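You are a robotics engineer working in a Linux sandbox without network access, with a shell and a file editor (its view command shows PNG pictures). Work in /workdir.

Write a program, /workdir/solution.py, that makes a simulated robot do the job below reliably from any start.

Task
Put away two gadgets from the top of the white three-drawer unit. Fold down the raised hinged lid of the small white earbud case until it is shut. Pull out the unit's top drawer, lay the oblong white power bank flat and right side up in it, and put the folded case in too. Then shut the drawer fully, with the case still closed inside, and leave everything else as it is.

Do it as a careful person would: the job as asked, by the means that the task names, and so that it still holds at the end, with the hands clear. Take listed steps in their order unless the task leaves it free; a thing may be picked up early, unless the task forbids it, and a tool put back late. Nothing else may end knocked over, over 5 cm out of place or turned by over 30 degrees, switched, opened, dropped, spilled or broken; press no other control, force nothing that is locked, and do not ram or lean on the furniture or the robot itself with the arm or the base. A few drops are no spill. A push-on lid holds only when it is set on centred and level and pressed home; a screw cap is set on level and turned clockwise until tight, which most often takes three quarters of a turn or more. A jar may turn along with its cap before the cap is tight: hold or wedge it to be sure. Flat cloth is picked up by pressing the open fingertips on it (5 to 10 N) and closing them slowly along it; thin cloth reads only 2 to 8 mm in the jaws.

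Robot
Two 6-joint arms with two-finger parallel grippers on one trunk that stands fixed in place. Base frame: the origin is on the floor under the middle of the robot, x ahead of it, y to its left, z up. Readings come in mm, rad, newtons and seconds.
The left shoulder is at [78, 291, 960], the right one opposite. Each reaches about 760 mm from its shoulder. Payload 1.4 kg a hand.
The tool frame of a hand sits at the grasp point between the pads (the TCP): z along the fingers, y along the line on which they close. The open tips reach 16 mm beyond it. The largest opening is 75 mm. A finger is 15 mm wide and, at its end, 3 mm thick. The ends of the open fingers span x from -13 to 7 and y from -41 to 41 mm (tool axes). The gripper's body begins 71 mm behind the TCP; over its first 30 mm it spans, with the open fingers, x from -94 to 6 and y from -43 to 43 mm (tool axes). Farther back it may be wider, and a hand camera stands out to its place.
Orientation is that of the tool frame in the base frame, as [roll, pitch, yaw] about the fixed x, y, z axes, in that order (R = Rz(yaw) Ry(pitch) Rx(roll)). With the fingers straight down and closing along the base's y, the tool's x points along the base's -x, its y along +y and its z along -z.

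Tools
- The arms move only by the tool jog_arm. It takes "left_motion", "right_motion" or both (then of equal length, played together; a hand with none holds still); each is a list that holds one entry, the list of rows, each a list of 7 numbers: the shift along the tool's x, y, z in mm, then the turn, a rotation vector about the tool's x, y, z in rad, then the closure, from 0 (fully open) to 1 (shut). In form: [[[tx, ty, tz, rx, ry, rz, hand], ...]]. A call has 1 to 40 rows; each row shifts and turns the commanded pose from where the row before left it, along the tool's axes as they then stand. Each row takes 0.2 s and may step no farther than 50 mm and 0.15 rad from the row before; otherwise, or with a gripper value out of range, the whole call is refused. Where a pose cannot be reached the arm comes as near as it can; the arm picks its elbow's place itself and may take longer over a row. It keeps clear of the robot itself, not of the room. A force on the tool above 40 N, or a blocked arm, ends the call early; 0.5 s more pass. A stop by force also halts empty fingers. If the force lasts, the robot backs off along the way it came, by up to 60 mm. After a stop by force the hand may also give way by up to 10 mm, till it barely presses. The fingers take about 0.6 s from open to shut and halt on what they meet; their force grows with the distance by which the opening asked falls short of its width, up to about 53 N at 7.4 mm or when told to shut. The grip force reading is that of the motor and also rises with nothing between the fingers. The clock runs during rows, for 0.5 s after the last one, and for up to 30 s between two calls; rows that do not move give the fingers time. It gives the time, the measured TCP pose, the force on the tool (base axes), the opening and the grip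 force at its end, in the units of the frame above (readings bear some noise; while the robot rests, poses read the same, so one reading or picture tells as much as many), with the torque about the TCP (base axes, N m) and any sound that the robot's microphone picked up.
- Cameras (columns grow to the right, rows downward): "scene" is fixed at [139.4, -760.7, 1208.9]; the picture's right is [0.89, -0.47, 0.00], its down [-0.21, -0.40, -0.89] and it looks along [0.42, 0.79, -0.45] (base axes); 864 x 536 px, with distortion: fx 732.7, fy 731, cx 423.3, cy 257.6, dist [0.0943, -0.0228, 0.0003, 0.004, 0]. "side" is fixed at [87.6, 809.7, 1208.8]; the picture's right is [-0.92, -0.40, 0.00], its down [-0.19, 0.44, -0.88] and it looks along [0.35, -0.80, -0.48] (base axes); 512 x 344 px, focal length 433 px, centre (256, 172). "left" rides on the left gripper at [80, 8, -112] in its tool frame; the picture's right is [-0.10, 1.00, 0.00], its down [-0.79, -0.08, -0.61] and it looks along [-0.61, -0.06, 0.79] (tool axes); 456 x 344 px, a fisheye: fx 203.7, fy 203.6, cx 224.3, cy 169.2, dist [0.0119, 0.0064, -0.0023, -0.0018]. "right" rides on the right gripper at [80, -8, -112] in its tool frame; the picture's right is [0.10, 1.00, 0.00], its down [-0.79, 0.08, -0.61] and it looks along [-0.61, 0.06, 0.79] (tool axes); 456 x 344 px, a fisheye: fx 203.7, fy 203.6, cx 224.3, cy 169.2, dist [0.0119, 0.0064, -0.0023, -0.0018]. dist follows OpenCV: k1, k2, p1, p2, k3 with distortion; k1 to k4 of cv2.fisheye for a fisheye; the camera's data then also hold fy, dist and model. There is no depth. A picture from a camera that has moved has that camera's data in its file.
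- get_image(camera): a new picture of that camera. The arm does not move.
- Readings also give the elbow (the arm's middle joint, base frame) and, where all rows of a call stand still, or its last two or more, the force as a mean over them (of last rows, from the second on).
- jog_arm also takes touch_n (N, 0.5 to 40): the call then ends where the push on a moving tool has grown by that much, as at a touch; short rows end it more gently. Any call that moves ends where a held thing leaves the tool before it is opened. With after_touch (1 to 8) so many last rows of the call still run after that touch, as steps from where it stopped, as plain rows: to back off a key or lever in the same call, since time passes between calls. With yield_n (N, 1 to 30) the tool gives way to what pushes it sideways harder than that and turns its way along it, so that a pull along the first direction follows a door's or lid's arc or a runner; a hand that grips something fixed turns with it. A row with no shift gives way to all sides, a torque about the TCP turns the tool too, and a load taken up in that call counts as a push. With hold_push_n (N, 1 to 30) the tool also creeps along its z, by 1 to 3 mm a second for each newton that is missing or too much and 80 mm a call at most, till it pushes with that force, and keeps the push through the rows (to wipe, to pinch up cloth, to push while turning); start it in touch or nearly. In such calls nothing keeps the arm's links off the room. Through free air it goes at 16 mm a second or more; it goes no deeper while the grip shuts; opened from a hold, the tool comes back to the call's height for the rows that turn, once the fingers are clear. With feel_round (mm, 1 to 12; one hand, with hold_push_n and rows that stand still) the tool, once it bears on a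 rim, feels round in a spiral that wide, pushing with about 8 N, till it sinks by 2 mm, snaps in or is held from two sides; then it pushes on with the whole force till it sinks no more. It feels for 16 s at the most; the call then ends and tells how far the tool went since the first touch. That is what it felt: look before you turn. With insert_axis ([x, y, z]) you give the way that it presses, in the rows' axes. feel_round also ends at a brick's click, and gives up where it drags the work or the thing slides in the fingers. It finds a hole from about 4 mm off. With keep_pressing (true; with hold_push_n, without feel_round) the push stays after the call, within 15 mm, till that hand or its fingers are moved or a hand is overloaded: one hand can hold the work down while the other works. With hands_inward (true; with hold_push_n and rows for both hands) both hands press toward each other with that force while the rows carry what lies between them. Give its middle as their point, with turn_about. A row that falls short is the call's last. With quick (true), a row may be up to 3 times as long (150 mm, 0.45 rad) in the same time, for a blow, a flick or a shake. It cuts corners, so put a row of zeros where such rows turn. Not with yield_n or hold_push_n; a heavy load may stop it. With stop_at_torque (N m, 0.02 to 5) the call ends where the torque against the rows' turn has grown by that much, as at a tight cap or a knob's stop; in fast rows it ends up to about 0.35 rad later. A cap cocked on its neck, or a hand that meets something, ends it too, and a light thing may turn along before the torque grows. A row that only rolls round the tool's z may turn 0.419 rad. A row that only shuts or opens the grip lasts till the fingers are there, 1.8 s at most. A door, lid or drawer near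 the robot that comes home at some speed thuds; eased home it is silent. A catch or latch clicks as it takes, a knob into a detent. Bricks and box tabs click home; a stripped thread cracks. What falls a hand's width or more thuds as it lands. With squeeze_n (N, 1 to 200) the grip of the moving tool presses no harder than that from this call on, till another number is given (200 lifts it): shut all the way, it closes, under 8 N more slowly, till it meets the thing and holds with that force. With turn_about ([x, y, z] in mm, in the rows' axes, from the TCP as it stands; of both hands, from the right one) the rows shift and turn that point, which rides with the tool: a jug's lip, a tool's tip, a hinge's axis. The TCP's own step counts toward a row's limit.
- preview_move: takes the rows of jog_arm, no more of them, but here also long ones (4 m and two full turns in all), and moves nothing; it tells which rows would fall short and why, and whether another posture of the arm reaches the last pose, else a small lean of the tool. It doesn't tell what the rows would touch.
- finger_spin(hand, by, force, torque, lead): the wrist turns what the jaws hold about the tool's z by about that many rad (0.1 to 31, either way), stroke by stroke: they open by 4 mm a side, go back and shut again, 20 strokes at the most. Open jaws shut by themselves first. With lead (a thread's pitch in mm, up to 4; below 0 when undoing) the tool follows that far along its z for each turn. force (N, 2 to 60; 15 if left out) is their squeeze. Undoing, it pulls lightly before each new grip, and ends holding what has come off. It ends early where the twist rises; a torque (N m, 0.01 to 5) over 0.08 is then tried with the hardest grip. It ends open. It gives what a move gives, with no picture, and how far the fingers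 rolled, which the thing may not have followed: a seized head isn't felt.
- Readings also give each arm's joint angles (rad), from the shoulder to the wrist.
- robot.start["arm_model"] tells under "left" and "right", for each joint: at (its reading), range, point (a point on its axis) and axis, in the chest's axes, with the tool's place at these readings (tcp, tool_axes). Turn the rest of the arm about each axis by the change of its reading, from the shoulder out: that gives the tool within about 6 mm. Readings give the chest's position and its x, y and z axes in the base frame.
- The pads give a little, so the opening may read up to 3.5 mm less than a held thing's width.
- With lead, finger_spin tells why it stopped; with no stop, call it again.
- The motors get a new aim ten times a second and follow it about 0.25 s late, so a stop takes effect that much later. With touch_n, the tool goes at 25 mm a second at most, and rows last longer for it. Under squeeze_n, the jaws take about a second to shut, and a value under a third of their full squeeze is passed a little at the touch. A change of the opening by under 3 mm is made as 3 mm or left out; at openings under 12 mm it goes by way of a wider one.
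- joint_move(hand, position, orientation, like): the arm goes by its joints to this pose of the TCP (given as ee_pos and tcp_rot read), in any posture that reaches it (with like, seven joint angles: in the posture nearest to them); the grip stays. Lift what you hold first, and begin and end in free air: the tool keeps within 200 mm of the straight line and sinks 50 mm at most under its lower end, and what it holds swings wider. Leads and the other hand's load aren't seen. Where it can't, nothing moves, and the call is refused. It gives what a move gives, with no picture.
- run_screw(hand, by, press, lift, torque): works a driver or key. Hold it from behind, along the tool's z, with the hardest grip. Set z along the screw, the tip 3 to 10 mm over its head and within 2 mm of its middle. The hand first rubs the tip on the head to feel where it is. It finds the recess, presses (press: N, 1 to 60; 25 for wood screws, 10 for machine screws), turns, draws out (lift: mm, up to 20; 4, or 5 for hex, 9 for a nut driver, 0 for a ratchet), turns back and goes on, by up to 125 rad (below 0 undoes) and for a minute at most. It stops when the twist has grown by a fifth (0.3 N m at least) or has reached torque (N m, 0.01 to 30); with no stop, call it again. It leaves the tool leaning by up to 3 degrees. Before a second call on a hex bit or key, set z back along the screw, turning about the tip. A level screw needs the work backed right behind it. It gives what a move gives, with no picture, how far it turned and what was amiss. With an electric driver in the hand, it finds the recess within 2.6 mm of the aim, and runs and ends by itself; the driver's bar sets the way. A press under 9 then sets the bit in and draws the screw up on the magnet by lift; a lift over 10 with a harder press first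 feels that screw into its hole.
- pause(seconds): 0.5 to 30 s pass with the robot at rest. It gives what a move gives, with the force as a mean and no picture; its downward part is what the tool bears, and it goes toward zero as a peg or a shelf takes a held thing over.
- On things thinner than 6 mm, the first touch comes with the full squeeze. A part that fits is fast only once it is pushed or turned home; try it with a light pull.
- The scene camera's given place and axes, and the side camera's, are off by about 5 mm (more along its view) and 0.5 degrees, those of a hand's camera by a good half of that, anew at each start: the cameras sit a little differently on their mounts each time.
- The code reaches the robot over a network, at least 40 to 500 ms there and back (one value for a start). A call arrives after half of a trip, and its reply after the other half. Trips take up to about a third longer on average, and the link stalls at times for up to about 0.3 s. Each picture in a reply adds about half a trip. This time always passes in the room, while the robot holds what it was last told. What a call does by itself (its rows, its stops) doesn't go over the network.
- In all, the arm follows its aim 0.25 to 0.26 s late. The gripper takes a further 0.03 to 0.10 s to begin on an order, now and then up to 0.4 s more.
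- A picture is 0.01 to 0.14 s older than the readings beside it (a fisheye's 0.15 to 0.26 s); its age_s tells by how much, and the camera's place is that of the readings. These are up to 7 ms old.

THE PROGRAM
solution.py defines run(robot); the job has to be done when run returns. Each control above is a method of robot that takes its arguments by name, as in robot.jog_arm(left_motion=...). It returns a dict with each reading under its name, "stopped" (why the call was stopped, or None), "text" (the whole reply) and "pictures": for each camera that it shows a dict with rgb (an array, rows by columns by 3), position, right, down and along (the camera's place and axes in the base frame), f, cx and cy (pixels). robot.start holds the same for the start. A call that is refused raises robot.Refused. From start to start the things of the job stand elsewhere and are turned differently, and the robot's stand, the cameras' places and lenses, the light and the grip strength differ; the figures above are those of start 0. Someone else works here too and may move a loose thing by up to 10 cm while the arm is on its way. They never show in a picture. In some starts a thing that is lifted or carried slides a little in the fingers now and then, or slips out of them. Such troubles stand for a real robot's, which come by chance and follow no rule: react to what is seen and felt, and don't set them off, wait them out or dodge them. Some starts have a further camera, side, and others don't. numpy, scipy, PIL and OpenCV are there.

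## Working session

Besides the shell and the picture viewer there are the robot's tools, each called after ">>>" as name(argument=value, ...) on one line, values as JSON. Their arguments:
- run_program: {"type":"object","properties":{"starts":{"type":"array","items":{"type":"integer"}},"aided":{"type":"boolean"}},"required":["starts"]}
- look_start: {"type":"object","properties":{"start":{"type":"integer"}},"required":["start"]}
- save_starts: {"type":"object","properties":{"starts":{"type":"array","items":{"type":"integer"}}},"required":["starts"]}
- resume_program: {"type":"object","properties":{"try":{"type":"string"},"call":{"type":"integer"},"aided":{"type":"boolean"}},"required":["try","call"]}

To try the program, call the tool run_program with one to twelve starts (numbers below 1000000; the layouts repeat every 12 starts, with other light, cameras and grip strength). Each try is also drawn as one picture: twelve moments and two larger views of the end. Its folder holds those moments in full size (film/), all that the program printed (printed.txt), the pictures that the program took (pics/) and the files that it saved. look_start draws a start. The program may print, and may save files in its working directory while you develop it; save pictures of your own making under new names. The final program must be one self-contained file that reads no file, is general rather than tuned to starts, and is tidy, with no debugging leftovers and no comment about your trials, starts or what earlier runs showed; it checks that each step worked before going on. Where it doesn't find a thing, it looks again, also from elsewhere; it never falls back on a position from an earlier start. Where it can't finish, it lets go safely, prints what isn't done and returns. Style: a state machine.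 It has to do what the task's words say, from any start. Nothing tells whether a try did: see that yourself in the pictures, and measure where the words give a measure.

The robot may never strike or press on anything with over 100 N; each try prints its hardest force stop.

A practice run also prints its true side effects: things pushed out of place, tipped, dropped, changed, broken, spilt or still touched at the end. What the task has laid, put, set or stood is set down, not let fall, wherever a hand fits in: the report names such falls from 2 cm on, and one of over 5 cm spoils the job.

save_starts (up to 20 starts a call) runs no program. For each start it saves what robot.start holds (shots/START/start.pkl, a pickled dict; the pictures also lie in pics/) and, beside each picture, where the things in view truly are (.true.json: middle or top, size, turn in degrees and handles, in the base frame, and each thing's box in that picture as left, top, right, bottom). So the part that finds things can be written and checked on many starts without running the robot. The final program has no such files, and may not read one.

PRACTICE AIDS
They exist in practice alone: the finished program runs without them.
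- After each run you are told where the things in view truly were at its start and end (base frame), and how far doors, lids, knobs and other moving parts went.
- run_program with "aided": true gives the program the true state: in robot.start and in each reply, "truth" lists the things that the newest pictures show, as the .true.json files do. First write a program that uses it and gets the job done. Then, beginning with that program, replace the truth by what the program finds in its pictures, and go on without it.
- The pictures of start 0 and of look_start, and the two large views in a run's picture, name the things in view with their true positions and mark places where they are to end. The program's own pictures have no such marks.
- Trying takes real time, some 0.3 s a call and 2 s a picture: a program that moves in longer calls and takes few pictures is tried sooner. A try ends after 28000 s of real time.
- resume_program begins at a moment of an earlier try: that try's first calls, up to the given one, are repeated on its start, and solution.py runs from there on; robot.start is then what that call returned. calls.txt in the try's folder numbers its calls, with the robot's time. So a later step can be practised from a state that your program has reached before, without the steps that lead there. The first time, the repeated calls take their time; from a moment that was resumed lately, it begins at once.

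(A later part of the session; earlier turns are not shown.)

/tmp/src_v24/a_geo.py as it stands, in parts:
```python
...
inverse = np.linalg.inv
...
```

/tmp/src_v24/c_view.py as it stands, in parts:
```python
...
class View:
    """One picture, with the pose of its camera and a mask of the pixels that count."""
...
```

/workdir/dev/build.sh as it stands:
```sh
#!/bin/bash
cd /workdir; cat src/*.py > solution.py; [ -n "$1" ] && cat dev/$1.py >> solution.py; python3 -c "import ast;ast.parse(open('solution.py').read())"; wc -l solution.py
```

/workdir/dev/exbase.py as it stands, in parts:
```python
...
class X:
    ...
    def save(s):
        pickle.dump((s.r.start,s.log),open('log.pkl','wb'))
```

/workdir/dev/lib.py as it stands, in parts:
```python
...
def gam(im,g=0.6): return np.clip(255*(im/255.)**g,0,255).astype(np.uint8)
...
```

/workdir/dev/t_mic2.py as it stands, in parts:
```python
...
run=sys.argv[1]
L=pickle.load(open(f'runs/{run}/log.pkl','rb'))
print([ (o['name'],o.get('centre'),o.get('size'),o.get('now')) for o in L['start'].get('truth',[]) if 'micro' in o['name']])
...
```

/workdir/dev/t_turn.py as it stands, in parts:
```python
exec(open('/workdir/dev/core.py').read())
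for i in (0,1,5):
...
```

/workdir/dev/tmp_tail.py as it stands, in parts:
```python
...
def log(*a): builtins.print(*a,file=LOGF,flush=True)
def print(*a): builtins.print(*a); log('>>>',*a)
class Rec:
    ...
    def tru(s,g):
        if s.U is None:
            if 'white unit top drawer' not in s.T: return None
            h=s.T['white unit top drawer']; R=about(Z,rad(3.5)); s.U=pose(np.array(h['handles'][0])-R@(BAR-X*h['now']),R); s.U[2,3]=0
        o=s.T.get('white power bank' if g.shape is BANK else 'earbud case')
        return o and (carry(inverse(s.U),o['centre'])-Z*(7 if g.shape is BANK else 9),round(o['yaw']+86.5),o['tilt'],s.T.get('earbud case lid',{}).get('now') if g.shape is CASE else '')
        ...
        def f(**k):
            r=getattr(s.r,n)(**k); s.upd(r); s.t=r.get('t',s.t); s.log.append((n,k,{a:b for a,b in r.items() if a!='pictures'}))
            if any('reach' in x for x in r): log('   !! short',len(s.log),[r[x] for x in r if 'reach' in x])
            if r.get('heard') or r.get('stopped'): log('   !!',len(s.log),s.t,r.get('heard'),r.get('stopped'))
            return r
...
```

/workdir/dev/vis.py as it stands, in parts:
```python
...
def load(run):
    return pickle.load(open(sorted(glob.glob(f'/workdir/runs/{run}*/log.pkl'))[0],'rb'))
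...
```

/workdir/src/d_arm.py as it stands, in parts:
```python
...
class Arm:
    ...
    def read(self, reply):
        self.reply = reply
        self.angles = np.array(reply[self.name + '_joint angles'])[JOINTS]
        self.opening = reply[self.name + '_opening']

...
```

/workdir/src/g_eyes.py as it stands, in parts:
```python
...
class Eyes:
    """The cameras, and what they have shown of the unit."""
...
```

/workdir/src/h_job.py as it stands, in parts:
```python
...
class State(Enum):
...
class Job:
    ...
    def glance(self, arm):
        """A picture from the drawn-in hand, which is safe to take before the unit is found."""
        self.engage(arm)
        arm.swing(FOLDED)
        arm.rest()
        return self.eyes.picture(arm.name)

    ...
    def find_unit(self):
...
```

>>> resume_program(try="029_start11", call=140, aided=true)

```text
start 11: the program ran to its end; ended at 443 s after 81 calls; force stops 0; side effects: power bank tipped; power bank was dropped, not set down; white power bank was let fall 9 cm into its place; picture: runs/036_start11/film.png
truly, at the start (base frame, mm): earbud case lid middle [619.0, -40.0, 741.0], turned to 100.0 degrees (shut 0.0, open 100.0); white unit top drawer middle [625.0, 31.0, 531.0], slid to 12.0 (shut 0.0, open 240.0); white power bank middle [600.0, 80.0, 707.0], turned -90.0 degrees; white unit top drawer top [688.0, 35.0, 464.0], turned -87.0 degrees; earbud case middle [590.0, -40.0, 709.0], turned -90.0 degrees; microphone cable middle [362.0, -268.0, 1264.0]; microphone arm lower link middle [671.0, -211.0, 990.0], turned to -0.0 degrees (shut -10.0, open 25.0); microphone arm swivel middle [665.0, -209.0, 788.0], turned to 0.0 degrees (shut -50.0, open 35.0)
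truly, at the end (base frame, mm): earbud case lid middle [590.0, -41.0, 721.0], turned to -0.0 degrees (shut 0.0, open 100.0); white unit top drawer middle [422.0, 19.0, 531.0], slid to 215.4 (shut 0.0, open 240.0); white power bank middle [451.0, 112.0, 481.0], turned 81.0 degrees; white unit top drawer top [485.0, 23.0, 464.0], turned -87.0 degrees; earbud case middle [590.0, -41.0, 709.0], turned -90.0 degrees; microphone cable middle [362.0, -268.0, 1264.0]; microphone arm swivel middle [665.0, -209.0, 788.0], turned to 0.0 degrees (shut -50.0, open 35.0); microphone arm lower link middle [671.0, -211.0, 990.0], turned to -0.0 degrees (shut -10.0, open 25.0); headphone plug middle [734.0, -426.0, 765.0], turned -88.0 degrees
truly, parts that move: earbud case lid turns from 0 (shut) to 100 (open) degrees: 100 at the start, -0 to 100 on the way, -0 at the end; white unit top drawer slides from 0 (shut) to 240 (open) mm: 12 at the start, 12 to 215.4 on the way, 215.4 at the end; microphone arm lower link turns from -10 (shut) to 25 (open) degrees: -0 at the start, -0 to -0 on the way, -0 at the end; microphone arm swivel turns from -50 (shut) to 35 (open) degrees: 0 at the start, 0 to 0 on the way, 0 at the end
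FIND_UNIT: the drawer unit was not found
SURVEY: the power bank is nowhere to be seen
SURVEY: the power bank is nowhere to be seen
Not done: laying the power bank in the drawer, laying the earbud case in the drawer, shutting the drawer fully.
```

>>> resume_program(try="024_start14", call=154, aided=true)

```text
start 14: the program ran to its end; ended at 540 s after 100 calls; force stops 0; side effects: none; picture: runs/037_start14/film.png
truly, at the start (base frame, mm): earbud case lid middle [619.0, -40.0, 741.0], turned to 100.0 degrees (shut 0.0, open 100.0); white unit top drawer middle [625.0, 31.0, 531.0], slid to 12.0 (shut 0.0, open 240.0); white power bank middle [600.0, 80.0, 707.0], turned -90.0 degrees; white unit top drawer top [688.0, 35.0, 464.0], turned -87.0 degrees; earbud case middle [590.0, -40.0, 709.0], turned -90.0 degrees; microphone arm lower link middle [671.0, -211.0, 990.0], turned to -0.0 degrees (shut -10.0, open 25.0); microphone arm swivel middle [665.0, -209.0, 788.0], turned to 0.0 degrees (shut -50.0, open 35.0); microphone cable middle [362.0, -268.0, 1264.0]; white gaming headset middle [735.0, -99.0, 783.0], turned -90.0 degrees; microphone cable to the interface middle [772.0, -243.0, 758.0]
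truly, at the end (base frame, mm): white unit top drawer middle [637.0, 32.0, 531.0], slid to 0.0 (shut 0.0, open 240.0); white power bank middle [668.0, -41.0, 471.0], turned -66.0 degrees; white unit top drawer top [700.0, 36.0, 464.0], turned -87.0 degrees; earbud case middle [716.0, -30.0, 494.0], turned -39.0 degrees; microphone cable middle [362.0, -268.0, 1264.0]; microphone arm swivel middle [665.0, -209.0, 788.0], turned to 0.0 degrees (shut -50.0, open 35.0); microphone arm lower link middle [671.0, -211.0, 990.0], turned to -0.0 degrees (shut -10.0, open 25.0); headphone plug middle [734.0, -426.0, 765.0], turned -88.0 degrees
truly, parts that move: earbud case lid turns from 0 (shut) to 100 (open) degrees: 100 at the start, -0 to 100 on the way, 0 at the end; white unit top drawer slides from 0 (shut) to 240 (open) mm: 12 at the start, -0 to 212.8 on the way, 0 at the end; microphone arm lower link turns from -10 (shut) to 25 (open) degrees: -0 at the start, -0 to -0 on the way, -0 at the end; microphone arm swivel turns from -50 (shut) to 35 (open) degrees: 0 at the start, 0 to 0 on the way, 0 at the end; white unit middle drawer slides from 0 (shut) to 240 (open) mm: 0 at the start, 0 to 0 on the way, 0 at the end; white unit bottom drawer slides from 0 (shut) to 240 (open) mm: 0 at the start, 0 to 0 on the way, 0 at the end
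PICK: the earbud case is not where it was
```

```bash
cd /workdir; cut -c1-230 runs/036_start11/log.txt | head -40
```

```text
anchored [-0.  0.  0.  0. -0.  0.]
anchored [0. 0. 0. 0. 0. 0.]
FIND_UNIT #6 t=293.6
>>> FIND_UNIT: the drawer unit was not found
RECOVER #6 t=293.6
FIND_UNIT #6 t=293.6
SURVEY #13 t=306.7
   !! short 14 ["row 9 (row 9: the arm would meet the robot's body; short by 9.0 mm and 0.017 rad)"]
 look#16 right share 0.37 n 339 d [0. 0. 0.] [-0.  0. -0.] slide 208.6 true 215.4
 look#20 right share 0.40 n 112 d [ -3.3 -51.5  50. ] [ 11.  -10.6  -2. ] slide 208.6 true 215.4
   UNSEEN bank 2/1 [103.4  89.8 699.9] -83 0 down true [-82.7  90.9 474. ] 168 90 
 look#23 right share 0.12 n 74 d [0. 0. 0.] [0. 0. 0.] slide 208.6 true 215.4
   UNSEEN bank 3/2 [132.1  92.  700.3] -85 0 down true [-82.7  90.9 474. ] 168 90 
 look#26 right share 0.16 n 62 d [0. 0. 0.] [ 0. -0.  0.] slide 208.6 true 215.4
   UNSEEN bank 3/3 [ 60.9 112.1 699.8] -84 0 true [-82.7  90.9 474. ] 168 90 
 look#29 right share 0.06 n 131 d [ 0.2 -0.2  0. ] [ 0.1 -0.  -0. ] slide 208.6 true 215.4
   UNSEEN bank 2/1 [ 43.1 133.  464. ] -2 0 [14. 85. 35.] true [-82.7  90.9 474. ] 168 90 
   !! short 33 ["row 8 (row 8: the arm would meet the robot's body; short by 8.0 mm and 0.017 rad)"]
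 look#35 left share 0.37 n 114 d [0. 0. 0.] [-0.  0.  0.] slide 208.6 true 215.4
 look#39 left share 0.58 n 62 d [  3.9 -10.5  29.1] [ 1.7 -5.5 -2.5] slide 208.6 true 215.4
   UNSEEN bank 3/3 [ 22.4  10.4 699.9] 4 0 down true [-82.7  90.9 474. ] 168 90 
 look#42 left share 0.41 n 97 d [  5.5  10.3 -51.9] [-0.5 -5.4 -0.3] slide 208.6 true 215.4
   UNSEEN bank 4/3 [ 99.2 125.8 699.6] -82 0 down true [-82.7  90.9 474. ] 168 90 
 look#45 left share 0.24 n 73 d [0. 0. 0.] [-0.  0. -0.] slide 208.6 true 215.4
   UNSEEN bank 4/3 [ 99.3 125.9 699.7] -82 0 down true [-82.7  90.9 474. ] 168 90 
 look#48 left share 0.42 n 130 d [ 2.4 10.4  0.3] [ 1.3 -1.7  1.6] slide 208.1 true 215.4
   UNSEEN bank 4/2 [  68.9 -120.9  463.9] -4 0 [14. 85. 35.] true [-82.7  90.9 474. ] 168 90 
>>> SURVEY: the power bank is nowhere to be seen
RECOVER #48 t=371.5
SURVEY #51 t=377.9
 look#54 left share 0.33 n 90 d [0. 0. 0.] [ 0. -0. -0.] slide 208.1 true 215.4
   UNSEEN bank 4/4 [ 35.5 124.1 699.8] -94 0 true [-82.7  90.9 474. ] 168 90 
 look#57 left share 0.24 n 75 d [-0.3 -0.2 -0.1] [ 0.1  0.1 -0. ] slide 208.1 true 215.4
   UNSEEN bank 4/2 [  11.7 -170.4  699.7] 36 0 true [-82.7  90.9 474. ] 168 90 
 look#60 left share 0.18 n 97 d [0. 0. 0.] [ 0.  0. -0.] slide 208.1 true 215.4
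   UNSEEN bank 3/2 [  78.2 -106.9  464.2] -2 0 down true [-82.7  90.9 474. ] 168 90 
 look#63 left share 0.30 n 128 d [0. 0. 0.] [-0.  0. -0.] slide 208.1 true 215.4
   UNSEEN bank 7/5 [  72.6 -102.5  463.8] -3 0 [14. 85. 35.] true [-82.7  90.9 474. ] 168 90 
   !! short 67 ["row 8 (row 8: the arm would meet the robot's body; short by 11.0 mm and 0.017 rad)"]
 look#69 right share 0.12 n 117 d [0. 0. 0.] [-0.  0.  0.] slide 208.1 true 215.4
```

```bash
cd /workdir; cat > dev/inj_glance.py <<'E'

def inject(job):
    job.tries[State.FIND_UNIT]=1
    old=job.eyes.find_unit
    def fu(views):
        job.robot.get_image(camera='scene')
        pickle.dump(dict(lens={n:v.lens for n,v in views.items()},truth=job.robot.T,U=job.robot.U),open('glance.pkl','wb'))
        old(views)
        U=inverse(job.arms[0].base); job.robot.tru(job.bank)
        print('unit',U[:2,3],np.degrees(np.arctan2(U[1,0],U[0,0])).round(1),'true',job.robot.U[:2,3])
    job.eyes.find_unit=fu
    job.survey=lambda:State.END
E
cat dev/tail.py dev/inj_glance.py > dev/tmp_tail.py; dev/build.sh tmp_tail; cat dev/core.py | head -30; ls runs/036_start11/pics | head; nproc
```

```text
1641 solution.py
import sys,time,glob,pickle,os; sys.path.insert(0,'/workdir/dev')
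from lib import start,gam
for _f in sorted(glob.glob('/workdir/src/*.py')): exec(compile(open(_f).read(),_f,'exec'))
np.set_printoptions(precision=1,suppress=True,linewidth=170)
class Fake:
    def __init__(s,st): s.start=st
def true_unit(i): return pose([539.3-50*(i%12==5),25.7+50*(i%12==1),0],about(Z,rad(3.5)))
def describe(T):
    R=T[:3,:3]; y=R[:,1]; yaw=np.arctan2(-y[0],y[1]); z=about(Z,-yaw)@R[:,2]
    return f'{T[:3,3]} yaw {np.degrees(yaw):.0f} lean {np.degrees(np.arcsin(z[0])):.0f} cant {np.degrees(np.arcsin(y[2])):.0f}'
169_scene.json
169_scene.png
170_scene.json
170_scene.png
171_left.json
171_left.png
172_right.json
172_right.png
175_scene.json
175_scene.png
2
```

>>> run_program(starts=[0,1,2,3,5,6,7,17], aided=true)

```text
start 0: the program ran to its end; ended at 19 s after 10 calls; force stops 0; side effects: none; picture: runs/038_start0/film.png
truly, at the start (base frame, mm): earbud case lid middle [619.0, -40.0, 741.0], turned to 100.0 degrees (shut 0.0, open 100.0); white unit top drawer middle [625.0, 31.0, 531.0], slid to 12.0 (shut 0.0, open 240.0); white power bank middle [600.0, 80.0, 707.0], turned -90.0 degrees; white unit top drawer top [688.0, 35.0, 464.0], turned -86.0 degrees; earbud case middle [590.0, -40.0, 709.0], turned -90.0 degrees; microphone arm lower link middle [671.0, -210.0, 990.0], turned to -0.0 degrees (shut -10.0, open 25.0)
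truly, at the end (base frame, mm): earbud case lid middle [619.0, -40.0, 741.0], turned to 100.0 degrees (shut 0.0, open 100.0); white unit top drawer middle [625.0, 31.0, 531.0], slid to 12.0 (shut 0.0, open 240.0); white power bank middle [600.0, 80.0, 707.0], turned -90.0 degrees; white unit top drawer top [688.0, 35.0, 464.0], turned -86.0 degrees; earbud case middle [590.0, -40.0, 709.0], turned -90.0 degrees; microphone cable middle [362.0, -268.0, 1264.0]; microphone arm swivel middle [665.0, -209.0, 788.0], turned to 0.0 degrees (shut -50.0, open 35.0); microphone arm lower link middle [671.0, -210.0, 990.0], turned to -0.0 degrees (shut -10.0, open 25.0)
truly, parts that move: earbud case lid turns from 0 (shut) to 100 (open) degrees: 100 at the start, 100 to 100 on the way, 100 at the end; white unit top drawer slides from 0 (shut) to 240 (open) mm: 12 at the start, 12 to 12 on the way, 12 at the end; microphone arm lower link turns from -10 (shut) to 25 (open) degrees: -0 at the start, -0 to -0 on the way, -0 at the end; microphone arm swivel turns from -50 (shut) to 35 (open) degrees: 0 at the start, 0 to 0 on the way, 0 at the end
unit [516.8   0.9] -2.6 true [539.1  25.9]

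start 1: the program ran to its end; ended at 20 s after 10 calls; force stops 0; side effects: none; picture: runs/038_start1/film.png
truly, at the start (base frame, mm): earbud case lid middle [619.0, 10.0, 741.0], turned to 100.0 degrees (shut 0.0, open 100.0); white unit top drawer middle [625.0, 81.0, 531.0], slid to 12.0 (shut 0.0, open 240.0); white power bank middle [600.0, 130.0, 707.0], turned -90.0 degrees; white unit top drawer top [688.0, 85.0, 464.0], turned -87.0 degrees; earbud case middle [590.0, 10.0, 709.0], turned -90.0 degrees; microphone arm lower link middle [671.0, -161.0, 990.0], turned to -0.0 degrees (shut -10.0, open 25.0); microphone arm swivel middle [665.0, -159.0, 788.0], turned to 0.0 degrees (shut -50.0, open 35.0); microphone cable middle [362.0, -218.0, 1264.0]; white gaming headset middle [735.0, -49.0, 783.0], turned -90.0 degrees; microphone cable to the interface middle [772.0, -193.0, 758.0]; audio interface dim key middle [772.0, -257.0, 788.0], slid to -0.0 (shut 0.0, open 2.0); audio interface mute key middle [773.0, -290.0, 788.0], slid to -0.0 (shut 0.0, open 2.0)
truly, at the end (base frame, mm): earbud case lid middle [619.0, 10.0, 741.0], turned to 100.0 degrees (shut 0.0, open 100.0); white unit top drawer middle [625.0, 81.0, 531.0], slid to 12.0 (shut 0.0, open 240.0); white power bank middle [600.0, 130.0, 707.0], turned -90.0 degrees; earbud case middle [590.0, 10.0, 709.0], turned -90.0 degrees; microphone cable middle [362.0, -218.0, 1264.0]; microphone arm lower link middle [671.0, -161.0, 990.0], turned to -0.0 degrees (shut -10.0, open 25.0); microphone arm swivel middle [665.0, -159.0, 788.0], turned to 0.0 degrees (shut -50.0, open 35.0)
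truly, parts that move: earbud case lid turns from 0 (shut) to 100 (open) degrees: 100 at the start, 100 to 100 on the way, 100 at the end; white unit top drawer slides from 0 (shut) to 240 (open) mm: 12 at the start, 12 to 12 on the way, 12 at the end; microphone arm lower link turns from -10 (shut) to 25 (open) degrees: -0 at the start, -0 to -0 on the way, -0 at the end; microphone arm swivel turns from -50 (shut) to 35 (open) degrees: 0 at the start, 0 to 0 on the way, 0 at the end; audio interface dim key slides from 0 (shut) to 2 (open) mm: -0 at the start, -0 to -0 on the way, -0 at the end; audio interface mute key slides from 0 (shut) to 2 (open) mm: -0 at the start, -0 to -0 on the way, -0 at the end
unit [540.4  80.8] 4.6 true [539.1  75.9]

start 2: the program ran to its end; ended at 19 s after 10 calls; force stops 0; side effects: none; picture: runs/038_start2/film.png
truly, at the start (base frame, mm): earbud case lid middle [619.0, -40.0, 741.0], turned to 100.0 degrees (shut 0.0, open 100.0); white unit top drawer middle [625.0, 31.0, 531.0], slid to 12.0 (shut 0.0, open 240.0); white power bank middle [600.0, 80.0, 707.0], turned -90.0 degrees; white unit top drawer top [688.0, 35.0, 464.0], turned -87.0 degrees; earbud case middle [590.0, -40.0, 709.0], turned -90.0 degrees; microphone arm lower link middle [671.0, -211.0, 990.0], turned to -0.0 degrees (shut -10.0, open 25.0); microphone cable middle [362.0, -268.0, 1264.0]; microphone arm swivel middle [665.0, -209.0, 788.0], turned to 0.0 degrees (shut -50.0, open 35.0)
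truly, at the end (base frame, mm): earbud case lid middle [619.0, -40.0, 741.0], turned to 100.0 degrees (shut 0.0, open 100.0); white unit top drawer middle [625.0, 31.0, 531.0], slid to 12.0 (shut 0.0, open 240.0); white power bank middle [600.0, 80.0, 707.0], turned -90.0 degrees; earbud case middle [590.0, -40.0, 709.0], turned -90.0 degrees; microphone cable middle [362.0, -268.0, 1264.0]; microphone arm lower link middle [671.0, -211.0, 990.0], turned to -0.0 degrees (shut -10.0, open 25.0); microphone arm swivel middle [665.0, -209.0, 788.0], turned to 0.0 degrees (shut -50.0, open 35.0)
truly, parts that move: earbud case lid turns from 0 (shut) to 100 (open) degrees: 100 at the start, 100 to 100 on the way, 100 at the end; white unit top drawer slides from 0 (shut) to 240 (open) mm: 12 at the start, 12 to 12 on the way, 12 at the end; microphone arm lower link turns from -10 (shut) to 25 (open) degrees: -0 at the start, -0 to -0 on the way, -0 at the end; microphone arm swivel turns from -50 (shut) to 35 (open) degrees: 0 at the start, 0 to 0 on the way, 0 at the end
unit [545.    6.3] 1.3 true [539.1  25.9]

start 3: the program ran to its end; ended at 19 s after 10 calls; force stops 0; side effects: none; picture: runs/038_start3/film.png
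truly, at the start (base frame, mm): earbud case lid middle [619.0, -40.0, 741.0], turned to 100.0 degrees (shut 0.0, open 100.0); white unit top drawer middle [625.0, 31.0, 531.0], slid to 12.0 (shut 0.0, open 240.0); white power bank middle [600.0, 80.0, 707.0], turned -90.0 degrees; white unit top drawer top [688.0, 35.0, 464.0], turned -87.0 degrees; earbud case middle [590.0, -40.0, 709.0], turned -90.0 degrees; microphone arm lower link middle [671.0, -211.0, 990.0], turned to -0.0 degrees (shut -10.0, open 25.0); microphone cable middle [362.0, -268.0, 1264.0]; microphone arm swivel middle [665.0, -209.0, 788.0], turned to 0.0 degrees (shut -50.0, open 35.0); white gaming headset middle [735.0, -99.0, 783.0], turned -90.0 degrees
truly, at the end (base frame, mm): earbud case lid middle [619.0, -40.0, 741.0], turned to 100.0 degrees (shut 0.0, open 100.0); white unit top drawer middle [625.0, 31.0, 531.0], slid to 12.0 (shut 0.0, open 240.0); white power bank middle [600.0, 80.0, 707.0], turned -90.0 degrees; white unit top drawer top [688.0, 35.0, 464.0], turned -87.0 degrees; earbud case middle [590.0, -40.0, 709.0], turned -90.0 degrees; microphone cable middle [362.0, -268.0, 1264.0]; microphone arm swivel middle [665.0, -209.0, 788.0], turned to 0.0 degrees (shut -50.0, open 35.0); microphone arm lower link middle [671.0, -211.0, 990.0], turned to -0.0 degrees (shut -10.0, open 25.0)
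truly, parts that move: earbud case lid turns from 0 (shut) to 100 (open) degrees: 100 at the start, 100 to 100 on the way, 100 at the end; white unit top drawer slides from 0 (shut) to 240 (open) mm: 12 at the start, 12 to 12 on the way, 12 at the end; microphone arm lower link turns from -10 (shut) to 25 (open) degrees: -0 at the start, -0 to -0 on the way, -0 at the end; microphone arm swivel turns from -50 (shut) to 35 (open) degrees: 0 at the start, 0 to 0 on the way, 0 at the end
unit [539.3  32.9] 4.3 true [539.1  25.9]

start 5: the program ran to its end; ended at 20 s after 10 calls; force stops 0; side effects: none; picture: runs/038_start5/film.png
truly, at the start (base frame, mm): earbud case lid middle [569.0, -40.0, 741.0], turned to 100.0 degrees (shut 0.0, open 100.0); white unit top drawer middle [575.0, 31.0, 531.0], slid to 12.0 (shut 0.0, open 240.0); white power bank middle [550.0, 80.0, 707.0], turned -90.0 degrees; earbud case middle [540.0, -40.0, 709.0], turned -90.0 degrees; microphone arm swivel middle [615.0, -209.0, 788.0], turned to 0.0 degrees (shut -50.0, open 35.0); microphone arm lower link middle [624.0, -210.0, 990.0], turned to 0.9 degrees (shut -10.0, open 25.0); white gaming headset middle [685.0, -99.0, 783.0], turned -90.0 degrees; microphone cable to the interface middle [722.0, -243.0, 758.0]; audio interface dim key middle [722.0, -307.0, 788.0], slid to -0.0 (shut 0.0, open 2.0); microphone cable middle [320.0, -268.0, 1268.0]; audio interface low cut key middle [755.0, -306.0, 796.0], slid to -0.0 (shut 0.0, open 2.0)
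truly, at the end (base frame, mm): earbud case lid middle [569.0, -40.0, 741.0], turned to 100.0 degrees (shut 0.0, open 100.0); white unit top drawer middle [575.0, 31.0, 531.0], slid to 12.0 (shut 0.0, open 240.0); white power bank middle [550.0, 80.0, 707.0], turned -90.0 degrees; white unit top drawer top [638.0, 35.0, 464.0], turned -87.0 degrees; earbud case middle [540.0, -40.0, 709.0], turned -90.0 degrees; microphone arm swivel middle [615.0, -209.0, 788.0], turned to 0.0 degrees (shut -50.0, open 35.0); microphone arm lower link middle [624.0, -210.0, 990.0], turned to 0.9 degrees (shut -10.0, open 25.0); microphone cable middle [320.0, -268.0, 1268.0]; white gaming headset middle [685.0, -99.0, 783.0], turned -90.0 degrees
truly, parts that move: earbud case lid turns from 0 (shut) to 100 (open) degrees: 100 at the start, 100 to 100 on the way, 100 at the end; white unit top drawer slides from 0 (shut) to 240 (open) mm: 12 at the start, 12 to 12 on the way, 12 at the end; microphone arm swivel turns from -50 (shut) to 35 (open) degrees: 0 at the start, 0 to 0 on the way, 0 at the end; microphone arm lower link turns from -10 (shut) to 25 (open) degrees: 0.9 at the start, 0.9 to 0.9 on the way, 0.9 at the end; audio interface dim key slides from 0 (shut) to 2 (open) mm: -0 at the start, -0 to -0 on the way, -0 at the end; audio interface low cut key slides from 0 (shut) to 2 (open) mm: -0 at the start, -0 to -0 on the way, -0 at the end; audio interface monitor knob turns from 0 (shut) to 270 (open) degrees: 180 at the start, 180 to 180 on the way, 180 at the end
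unit [493.9  14. ] 3.3 true [489.1  25.9]

start 6: the program ran to its end; ended at 22 s after 10 calls; force stops 0; side effects: none; picture: runs/038_start6/film.png
truly, at the start (base frame, mm): earbud case lid middle [619.0, -40.0, 741.0], turned to 100.0 degrees (shut 0.0, open 100.0); white unit top drawer middle [625.0, 31.0, 531.0], slid to 12.0 (shut 0.0, open 240.0); white power bank middle [600.0, 80.0, 707.0], turned -90.0 degrees; white unit top drawer top [688.0, 35.0, 464.0], turned -87.0 degrees; earbud case middle [590.0, -40.0, 709.0], turned -90.0 degrees; microphone arm lower link middle [671.0, -211.0, 990.0], turned to -0.0 degrees (shut -10.0, open 25.0); microphone arm swivel middle [665.0, -209.0, 788.0], turned to 0.0 degrees (shut -50.0, open 35.0); white gaming headset middle [735.0, -99.0, 783.0], turned -90.0 degrees; microphone cable to the interface middle [772.0, -243.0, 758.0]
truly, at the end (base frame, mm): earbud case lid middle [619.0, -40.0, 741.0], turned to 100.0 degrees (shut 0.0, open 100.0); white unit top drawer middle [625.0, 31.0, 531.0], slid to 12.0 (shut 0.0, open 240.0); white power bank middle [600.0, 80.0, 707.0], turned -90.0 degrees; white unit top drawer top [688.0, 35.0, 464.0], turned -87.0 degrees; earbud case middle [590.0, -40.0, 709.0], turned -90.0 degrees; microphone cable middle [362.0, -268.0, 1264.0]; microphone arm lower link middle [671.0, -211.0, 990.0], turned to -0.0 degrees (shut -10.0, open 25.0); microphone arm swivel middle [665.0, -209.0, 788.0], turned to 0.0 degrees (shut -50.0, open 35.0)
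truly, parts that move: earbud case lid turns from 0 (shut) to 100 (open) degrees: 100 at the start, 100 to 100 on the way, 100 at the end; white unit top drawer slides from 0 (shut) to 240 (open) mm: 12 at the start, 12 to 12 on the way, 12 at the end; microphone arm lower link turns from -10 (shut) to 25 (open) degrees: -0 at the start, -0 to -0 on the way, -0 at the end; microphone arm swivel turns from -50 (shut) to 35 (open) degrees: 0 at the start, 0 to 0 on the way, 0 at the end
unit [539.   21.5] 3.2 true [539.1  25.9]

start 7: the program ran to its end; ended at 20 s after 10 calls; force stops 0; side effects: none; picture: runs/038_start7/film.png
truly, at the start (base frame, mm): earbud case lid middle [619.0, -40.0, 741.0], turned to 100.0 degrees (shut 0.0, open 100.0); white unit top drawer middle [625.0, 31.0, 531.0], slid to 12.0 (shut 0.0, open 240.0); white power bank middle [600.0, 80.0, 707.0], turned -90.0 degrees; white unit top drawer top [688.0, 35.0, 464.0], turned -87.0 degrees; earbud case middle [590.0, -40.0, 709.0], turned -90.0 degrees; microphone cable middle [362.0, -268.0, 1264.0]; microphone arm lower link middle [671.0, -211.0, 990.0], turned to -0.0 degrees (shut -10.0, open 25.0); microphone arm swivel middle [665.0, -209.0, 788.0], turned to 0.0 degrees (shut -50.0, open 35.0)
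truly, at the end (base frame, mm): earbud case lid middle [619.0, -40.0, 741.0], turned to 100.0 degrees (shut 0.0, open 100.0); white unit top drawer middle [625.0, 31.0, 531.0], slid to 12.0 (shut 0.0, open 240.0); white power bank middle [600.0, 80.0, 707.0], turned -90.0 degrees; earbud case middle [590.0, -40.0, 709.0], turned -90.0 degrees; microphone cable middle [362.0, -268.0, 1264.0]; microphone arm swivel middle [665.0, -209.0, 788.0], turned to 0.0 degrees (shut -50.0, open 35.0); microphone arm lower link middle [671.0, -211.0, 990.0], turned to -0.0 degrees (shut -10.0, open 25.0)
truly, parts that move: earbud case lid turns from 0 (shut) to 100 (open) degrees: 100 at the start, 100 to 100 on the way, 100 at the end; white unit top drawer slides from 0 (shut) to 240 (open) mm: 12 at the start, 12 to 12 on the way, 12 at the end; microphone arm lower link turns from -10 (shut) to 25 (open) degrees: -0 at the start, -0 to -0 on the way, -0 at the end; microphone arm swivel turns from -50 (shut) to 35 (open) degrees: 0 at the start, 0 to 0 on the way, 0 at the end
unit [509.7  16.9] 1.5 true [539.1  25.9]

start 17: the program ran to its end; ended at 22 s after 10 calls; force stops 0; side effects: none; picture: runs/038_start17/film.png
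truly, at the start (base frame, mm): earbud case lid middle [569.0, -40.0, 741.0], turned to 100.0 degrees (shut 0.0, open 100.0); white unit top drawer middle [575.0, 31.0, 531.0], slid to 12.0 (shut 0.0, open 240.0); white power bank middle [550.0, 80.0, 707.0], turned -90.0 degrees; white unit top drawer top [638.0, 35.0, 464.0], turned -87.0 degrees; earbud case middle [540.0, -40.0, 709.0], turned -90.0 degrees; microphone arm swivel middle [615.0, -209.0, 788.0], turned to 0.0 degrees (shut -50.0, open 35.0); microphone arm lower link middle [626.0, -210.0, 990.0], turned to 1.4 degrees (shut -10.0, open 25.0); white gaming headset middle [685.0, -99.0, 783.0], turned -90.0 degrees; microphone cable to the interface middle [722.0, -243.0, 758.0]; headphone plug middle [684.0, -426.0, 765.0], turned -88.0 degrees
truly, at the end (base frame, mm): earbud case lid middle [569.0, -40.0, 741.0], turned to 100.0 degrees (shut 0.0, open 100.0); white unit top drawer middle [575.0, 31.0, 531.0], slid to 12.0 (shut 0.0, open 240.0); white power bank middle [550.0, 80.0, 707.0], turned -90.0 degrees; white unit top drawer top [638.0, 35.0, 464.0], turned -87.0 degrees; earbud case middle [540.0, -40.0, 709.0], turned -90.0 degrees; microphone arm swivel middle [615.0, -209.0, 788.0], turned to 0.0 degrees (shut -50.0, open 35.0); microphone arm lower link middle [626.0, -210.0, 990.0], turned to 1.4 degrees (shut -10.0, open 25.0); microphone cable middle [324.0, -268.0, 1270.0]
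truly, parts that move: earbud case lid turns from 0 (shut) to 100 (open) degrees: 100 at the start, 100 to 100 on the way, 100 at the end; white unit top drawer slides from 0 (shut) to 240 (open) mm: 12 at the start, 12 to 12 on the way, 12 at the end; microphone arm swivel turns from -50 (shut) to 35 (open) degrees: 0 at the start, 0 to 0 on the way, 0 at the end; microphone arm lower link turns from -10 (shut) to 25 (open) degrees: 1.4 at the start, 1.4 to 1.4 on the way, 1.4 at the end; audio interface monitor knob turns from 0 (shut) to 270 (open) degrees: 180 at the start, 180 to 180 on the way, 180 at the end
unit [489.8  22.2] 3.4 true [489.1  25.9]
```

```bash
cd /workdir; ls runs/036_start11/pics | grep png | head -9; cat > dev/t_glance.py <<'E'
exec(open('/workdir/dev/core.py').read())
import json
from PIL import Image
def pic(f):
    d=json.load(open(f.replace('.png','.json'))); return d
for run in ['033_start11','034_start11','036_start11']:
    L=pickle.load(open(f'runs/{run}/log.pkl','rb'))
    print(run,[ (i+1,l[0],l[1]) for i,l in enumerate(L['log'][:14]) if l[0]=='get_image'])
print(open(sorted(glob.glob('runs/036_start11/pics/*.json'))[2]).read())
print(pickle.load(open('runs/038_start0/glance.pkl','rb'))['lens']['left'].keys())
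E
python3 dev/t_glance.py; cat dev/lib.py | head -40
```

```text
169_scene.png
170_scene.png
171_left.png
172_right.png
175_scene.png
178_left.png
182_right.png
186_right.png
190_right.png
033_start11 [(1, 'get_image', {'camera': 'scene'}), (2, 'get_image', {'camera': 'left'}), (3, 'get_image', {'camera': 'right'}), (6, 'get_image', {'camera': 'scene'}), (9, 'get_image', {'camera': 'left'}), (13, 'get_image', {'camera': 'right'})]
034_start11 [(1, 'get_image', {'camera': 'scene'}), (2, 'get_image', {'camera': 'left'}), (3, 'get_image', {'camera': 'right'}), (6, 'get_image', {'camera': 'scene'}), (9, 'get_image', {'camera': 'left'}), (13, 'get_image', {'camera': 'right'})]
036_start11 [(1, 'get_image', {'camera': 'scene'}), (2, 'get_image', {'camera': 'left'}), (3, 'get_image', {'camera': 'right'}), (6, 'get_image', {'camera': 'scene'}), (9, 'get_image', {'camera': 'left'}), (13, 'get_image', {'camera': 'right'})]
{"position": [307.6, 92.1, 957.2], "right": [0.357, 0.933, 0.0477], "down": [0.5497, -0.251, 0.7968], "along": [0.7553, -0.2582, -0.6024], "f": 203.7, "cx": 224.3, "cy": 169.2, "fy": 203.6, "dist": [0.0119, 0.0064, -0.0023, -0.0018], "model": "fisheye", "age_s": 0.244}
dict_keys(['position', 'right', 'down', 'along', 'f', 'cx', 'cy', 'fy', 'dist', 'model', 'age_s', 'rgb'])
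import numpy as np, cv2, pickle, json
from scipy.spatial.transform import Rotation as Rot
def project(cam, P, pos=None, R=None):
    if R is None: R=np.array([cam['right'],cam['down'],cam['along']],float).T
    if pos is None: pos=np.array(cam['position'],float)
    q=(np.atleast_2d(P)-pos)@R
    x,y,z=q[...,0],q[...,1],q[...,2]
    m=cam.get('model'); fy=cam.get('fy',cam['f'])
    if m=='fisheye':
        r=np.hypot(x,y)+1e-9; th=np.arctan2(r,z); k=cam['dist']; t2=th*th
        d=th*(1+t2*(k[0]+t2*(k[1]+t2*(k[2]+t2*k[3]))))
        u,v=x/r*d,y/r*d
    else:
        u,v=x/z,y/z
        if m=='radial':
            k1,k2,p1,p2,k3=cam['dist']; r2=u*u+v*v; s=1+r2*(k1+r2*(k2+r2*k3))
            u,v=u*s+2*p1*u*v+p2*(r2+2*u*u), v*s+p1*(r2+2*v*v)+2*p2*u*v
    return np.stack([cam['f']*u+cam['cx'],fy*v+cam['cy']],-1)
def ray(cam,uv):
    uv=np.atleast_2d(np.array(uv,float)); fy=cam.get('fy',cam['f'])
    K=np.array([[cam['f'],0,cam['cx']],[0,fy,cam['cy']],[0,0,1]])
    m=cam.get('model')
    if m=='fisheye': n=cv2.fisheye.undistortPoints(uv[:,None],K,np.array(cam['dist'],float))[:,0]
    else: n=cv2.undistortPoints(uv[:,None],K,np.array(cam.get('dist',[0,0,0,0,0]),float))[:,0]
    d=np.c_[n,np.ones(len(n))]; R=np.array([cam['right'],cam['down'],cam['along']],float).T
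    d=d@R.T
    return d/np.linalg.norm(d,axis=1,keepdims=True)
def start(i): return pickle.load(open(f'/workdir/shots/{i}/start.pkl','rb'))
def gam(im,g=0.6): return np.clip(255*(im/255.)**g,0,255).astype(np.uint8)
def boxpts(c,s,yaw):
    R=Rot.from_euler('z',yaw,degrees=True).as_matrix()
    g=np.array([[a,b,d] for a in(-.5,.5) for b in(-.5,.5) for d in(-.5,.5)])*s
    return g@R.T+c
```

```bash
cd /workdir; cat > dev/t_glance.py <<'E'
exec(open('/workdir/dev/core.py').read())
import json
from PIL import Image
def pic(f):
    d=json.load(open(f.replace('.png','.json'))); d['rgb']=np.array(Image.open(f).convert('RGB')); return d
old=fit_edges
def fit_edges(views,scene,prior,*a,**k):
    f=old(views,scene,prior,*a,**k)
    if len(prior)>6: print('    seed',prior[:2],np.degrees(prior[2]).round(),'->',f.value[:2],np.degrees(f.value[2]).round(1),'found',f.found,'of',f.counts,'share %.2f stray %.1f'%(f.share,f.stray),'cam',[np.degrees(f.value[7+6*n:10+6*n]) for n in range(len(views))])
    return f
class A: pass
ims=[]
for run in ['033_start11','034_start11','036_start11']+[f'038_start{i}' for i in (0,1,2,3,5,6,7,17)]:
    fs=sorted(glob.glob(f'runs/{run}/pics/*.png'))
    if run<'038': P={'left':pic(fs[5]),'right':pic(fs[6])}; slide=215
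    else: P=pickle.load(open(f'runs/{run}/glance.pkl','rb'))['lens']; slide=6.
    e=Eyes(None,[A()]); e.slide=slide; print(run)
    ims.append(np.hstack([gam(p['rgb']) for p in P.values()]))
    try: e.find_unit({n:View(p) for n,p in P.items()})
    except Trouble as t: print(t)
Image.fromarray(np.vstack([ims[2],ims[3]])).save('view/gl.png')
E
python3 dev/t_glance.py
```

```text
033_start11
    seed [616.  16.] 0.0 -> [582.3  36.2] 1.5 found [74.6 58.1] of [167. 161.] share 0.40 stray 13.4 cam [array([ 1.6,  2.7, -3.1]), array([0.8, 1.6, 0.6])]
    seed [576. 112.] 0.0 -> [575.1  91.8] -1.0 found [37.7 69.2] of [182. 160.] share 0.31 stray 6.7 cam [array([-0.3, -1.1, -5.2]), array([ 0.9, -0.3,  2.5])]
034_start11
    seed [616.  16.] 0.0 -> [584.4  34.2] 1.0 found [81.6 63.6] of [166. 161.] share 0.44 stray 11.7 cam [array([ 1.8,  2.3, -2.6]), array([0.9, 1.2, 1.2])]
    seed [576. 112.] 0.0 -> [573.2  98.6] -1.5 found [36.7 72.6] of [182. 160.] share 0.32 stray 6.6 cam [array([-0. , -0.8, -5.1]), array([ 0.7, -0.2,  3.5])]
036_start11
    seed [320.  16.] 0.0 -> [299.9  16.6] -0.1 found [64.3 52.9] of [126. 127.] share 0.46 stray 4.2 cam [array([ 2.5, -1. , -1.5]), array([2. , 0.7, 3.6])]
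    seed [616. 112.] 0.0 -> [589.5  96.2] -0.1 found [52.7 72. ] of [165. 174.] share 0.37 stray 5.0 cam [array([ 0.9, -1.8, -2.8]), array([1.1, 0.3, 0.7])]
038_start0
    seed [504.  56.] 0.0 -> [516.8   0.9] -2.6 found [193.  48.] of [239. 233.] share 0.51 stray 15.3 cam [array([-3.9, -5.1,  1.3]), array([ 1.8, -4. ,  0.2])]
    seed [608.  56.] 3.0 -> [571.8  13.2] 0.0 found [ 57.7 168.5] of [276. 234.] share 0.44 stray 20.1 cam [array([ 0.7, -7.2,  5. ]), array([ 4.9, -3.4,  3.2])]
038_start1
    seed [528.  56.] 9.0 -> [539.7  85. ] 5.2 found [193.4 179.5] of [241. 234.] share 0.78 stray 4.4 cam [array([1.1, 2. , 2.2]), array([-1.7,  1.3, -1.3])]
    seed [528.  48.] 3.0 -> [540.4  80.8] 4.6 found [195.3 178.2] of [241. 234.] share 0.79 stray 4.7 cam [array([1.1, 1.4, 2.4]), array([-1.6,  0.8, -1.1])]
038_start2
    seed [496.  32.] 0.0 -> [536.8  24.3] 1.4 found [188.  58.] of [240. 234.] share 0.52 stray 6.8 cam [array([-2.9,  0.2,  1.4]), array([ 0.6, -3.1, -3.4])]
    seed [512.  -8.] 0.0 -> [545.    6.3] 1.3 found [ 85.5 186.6] of [234. 234.] share 0.58 stray 6.2 cam [array([-1.8,  2.1,  1.6]), array([-2.9,  0.4, -2.8])]
038_start3
    seed [520.  40.] 3.0 -> [539.3  32.9] 4.3 found [192.  181.2] of [241. 234.] share 0.79 stray 3.2 cam [array([-1.2,  1.4,  0.3]), array([-0.8, -0.4,  3.3])]
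    seed [536.   8.] 9.0 -> [540.3  29.8] 4.2 found [193.4 178.9] of [241. 234.] share 0.78 stray 4.8 cam [array([-1.2,  1.2,  0.4]), array([-0.8, -0.6,  3.3])]
038_start5
    seed [488.  16.] 3.0 -> [493.9  14. ] 3.3 found [194.7 155. ] of [233. 244.] share 0.73 stray 3.1 cam [array([0.4, 0.4, 0.1]), array([ 1.5, -2.2, -0.8])]
    seed [488.  48.] 3.0 -> [480.7  42.8] 5.8 found [121.8 184.7] of [270. 234.] share 0.61 stray 4.0 cam [array([ 2.2, -0.2,  2.1]), array([ 1. ,  0.7, -1.9])]
038_start6
    seed [544.   0.] 3.0 -> [540.4  17. ] 2.8 found [190. 171.] of [234. 244.] share 0.76 stray 2.8 cam [array([ 0.8,  1.3, -1.7]), array([-1.2, -1.9, -0.3])]
    seed [520.  16.] 3.0 -> [539.   21.5] 3.2 found [194. 192.] of [234. 234.] share 0.82 stray 2.4 cam [array([ 0.9,  1.7, -1.9]), array([-1.1, -1.6, -0.4])]
038_start7
    seed [488.  32.] 3.0 -> [509.7  16.9] 1.5 found [138.  102.3] of [209. 204.] share 0.58 stray 15.6 cam [array([-2.2, -0.7,  2. ]), array([ 0. , -1.6, -0.2])]
    seed [536.  48.] 3.0 -> [534.4  41.2] 5.3 found [ 69.8 189.5] of [241. 234.] share 0.55 stray 2.0 cam [array([ 0.3, -1.7,  2.5]), array([ 0.4, -0.1, -2. ])]
038_start17
    seed [488.  16.] 3.0 -> [489.8  22.2] 3.4 found [190.8 148. ] of [240. 234.] share 0.71 stray 1.7 cam [array([0.9, 0.7, 0.2]), array([ 1.5, -1.8, -0.6])]
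    seed [488.  40.] 3.0 -> [488.1  40.7] 3.3 found [132.2 181.5] of [240. 234.] share 0.66 stray 10.0 cam [array([2.1, 2. , 0.7]), array([ 1.3, -1.3, -0.5])]
```

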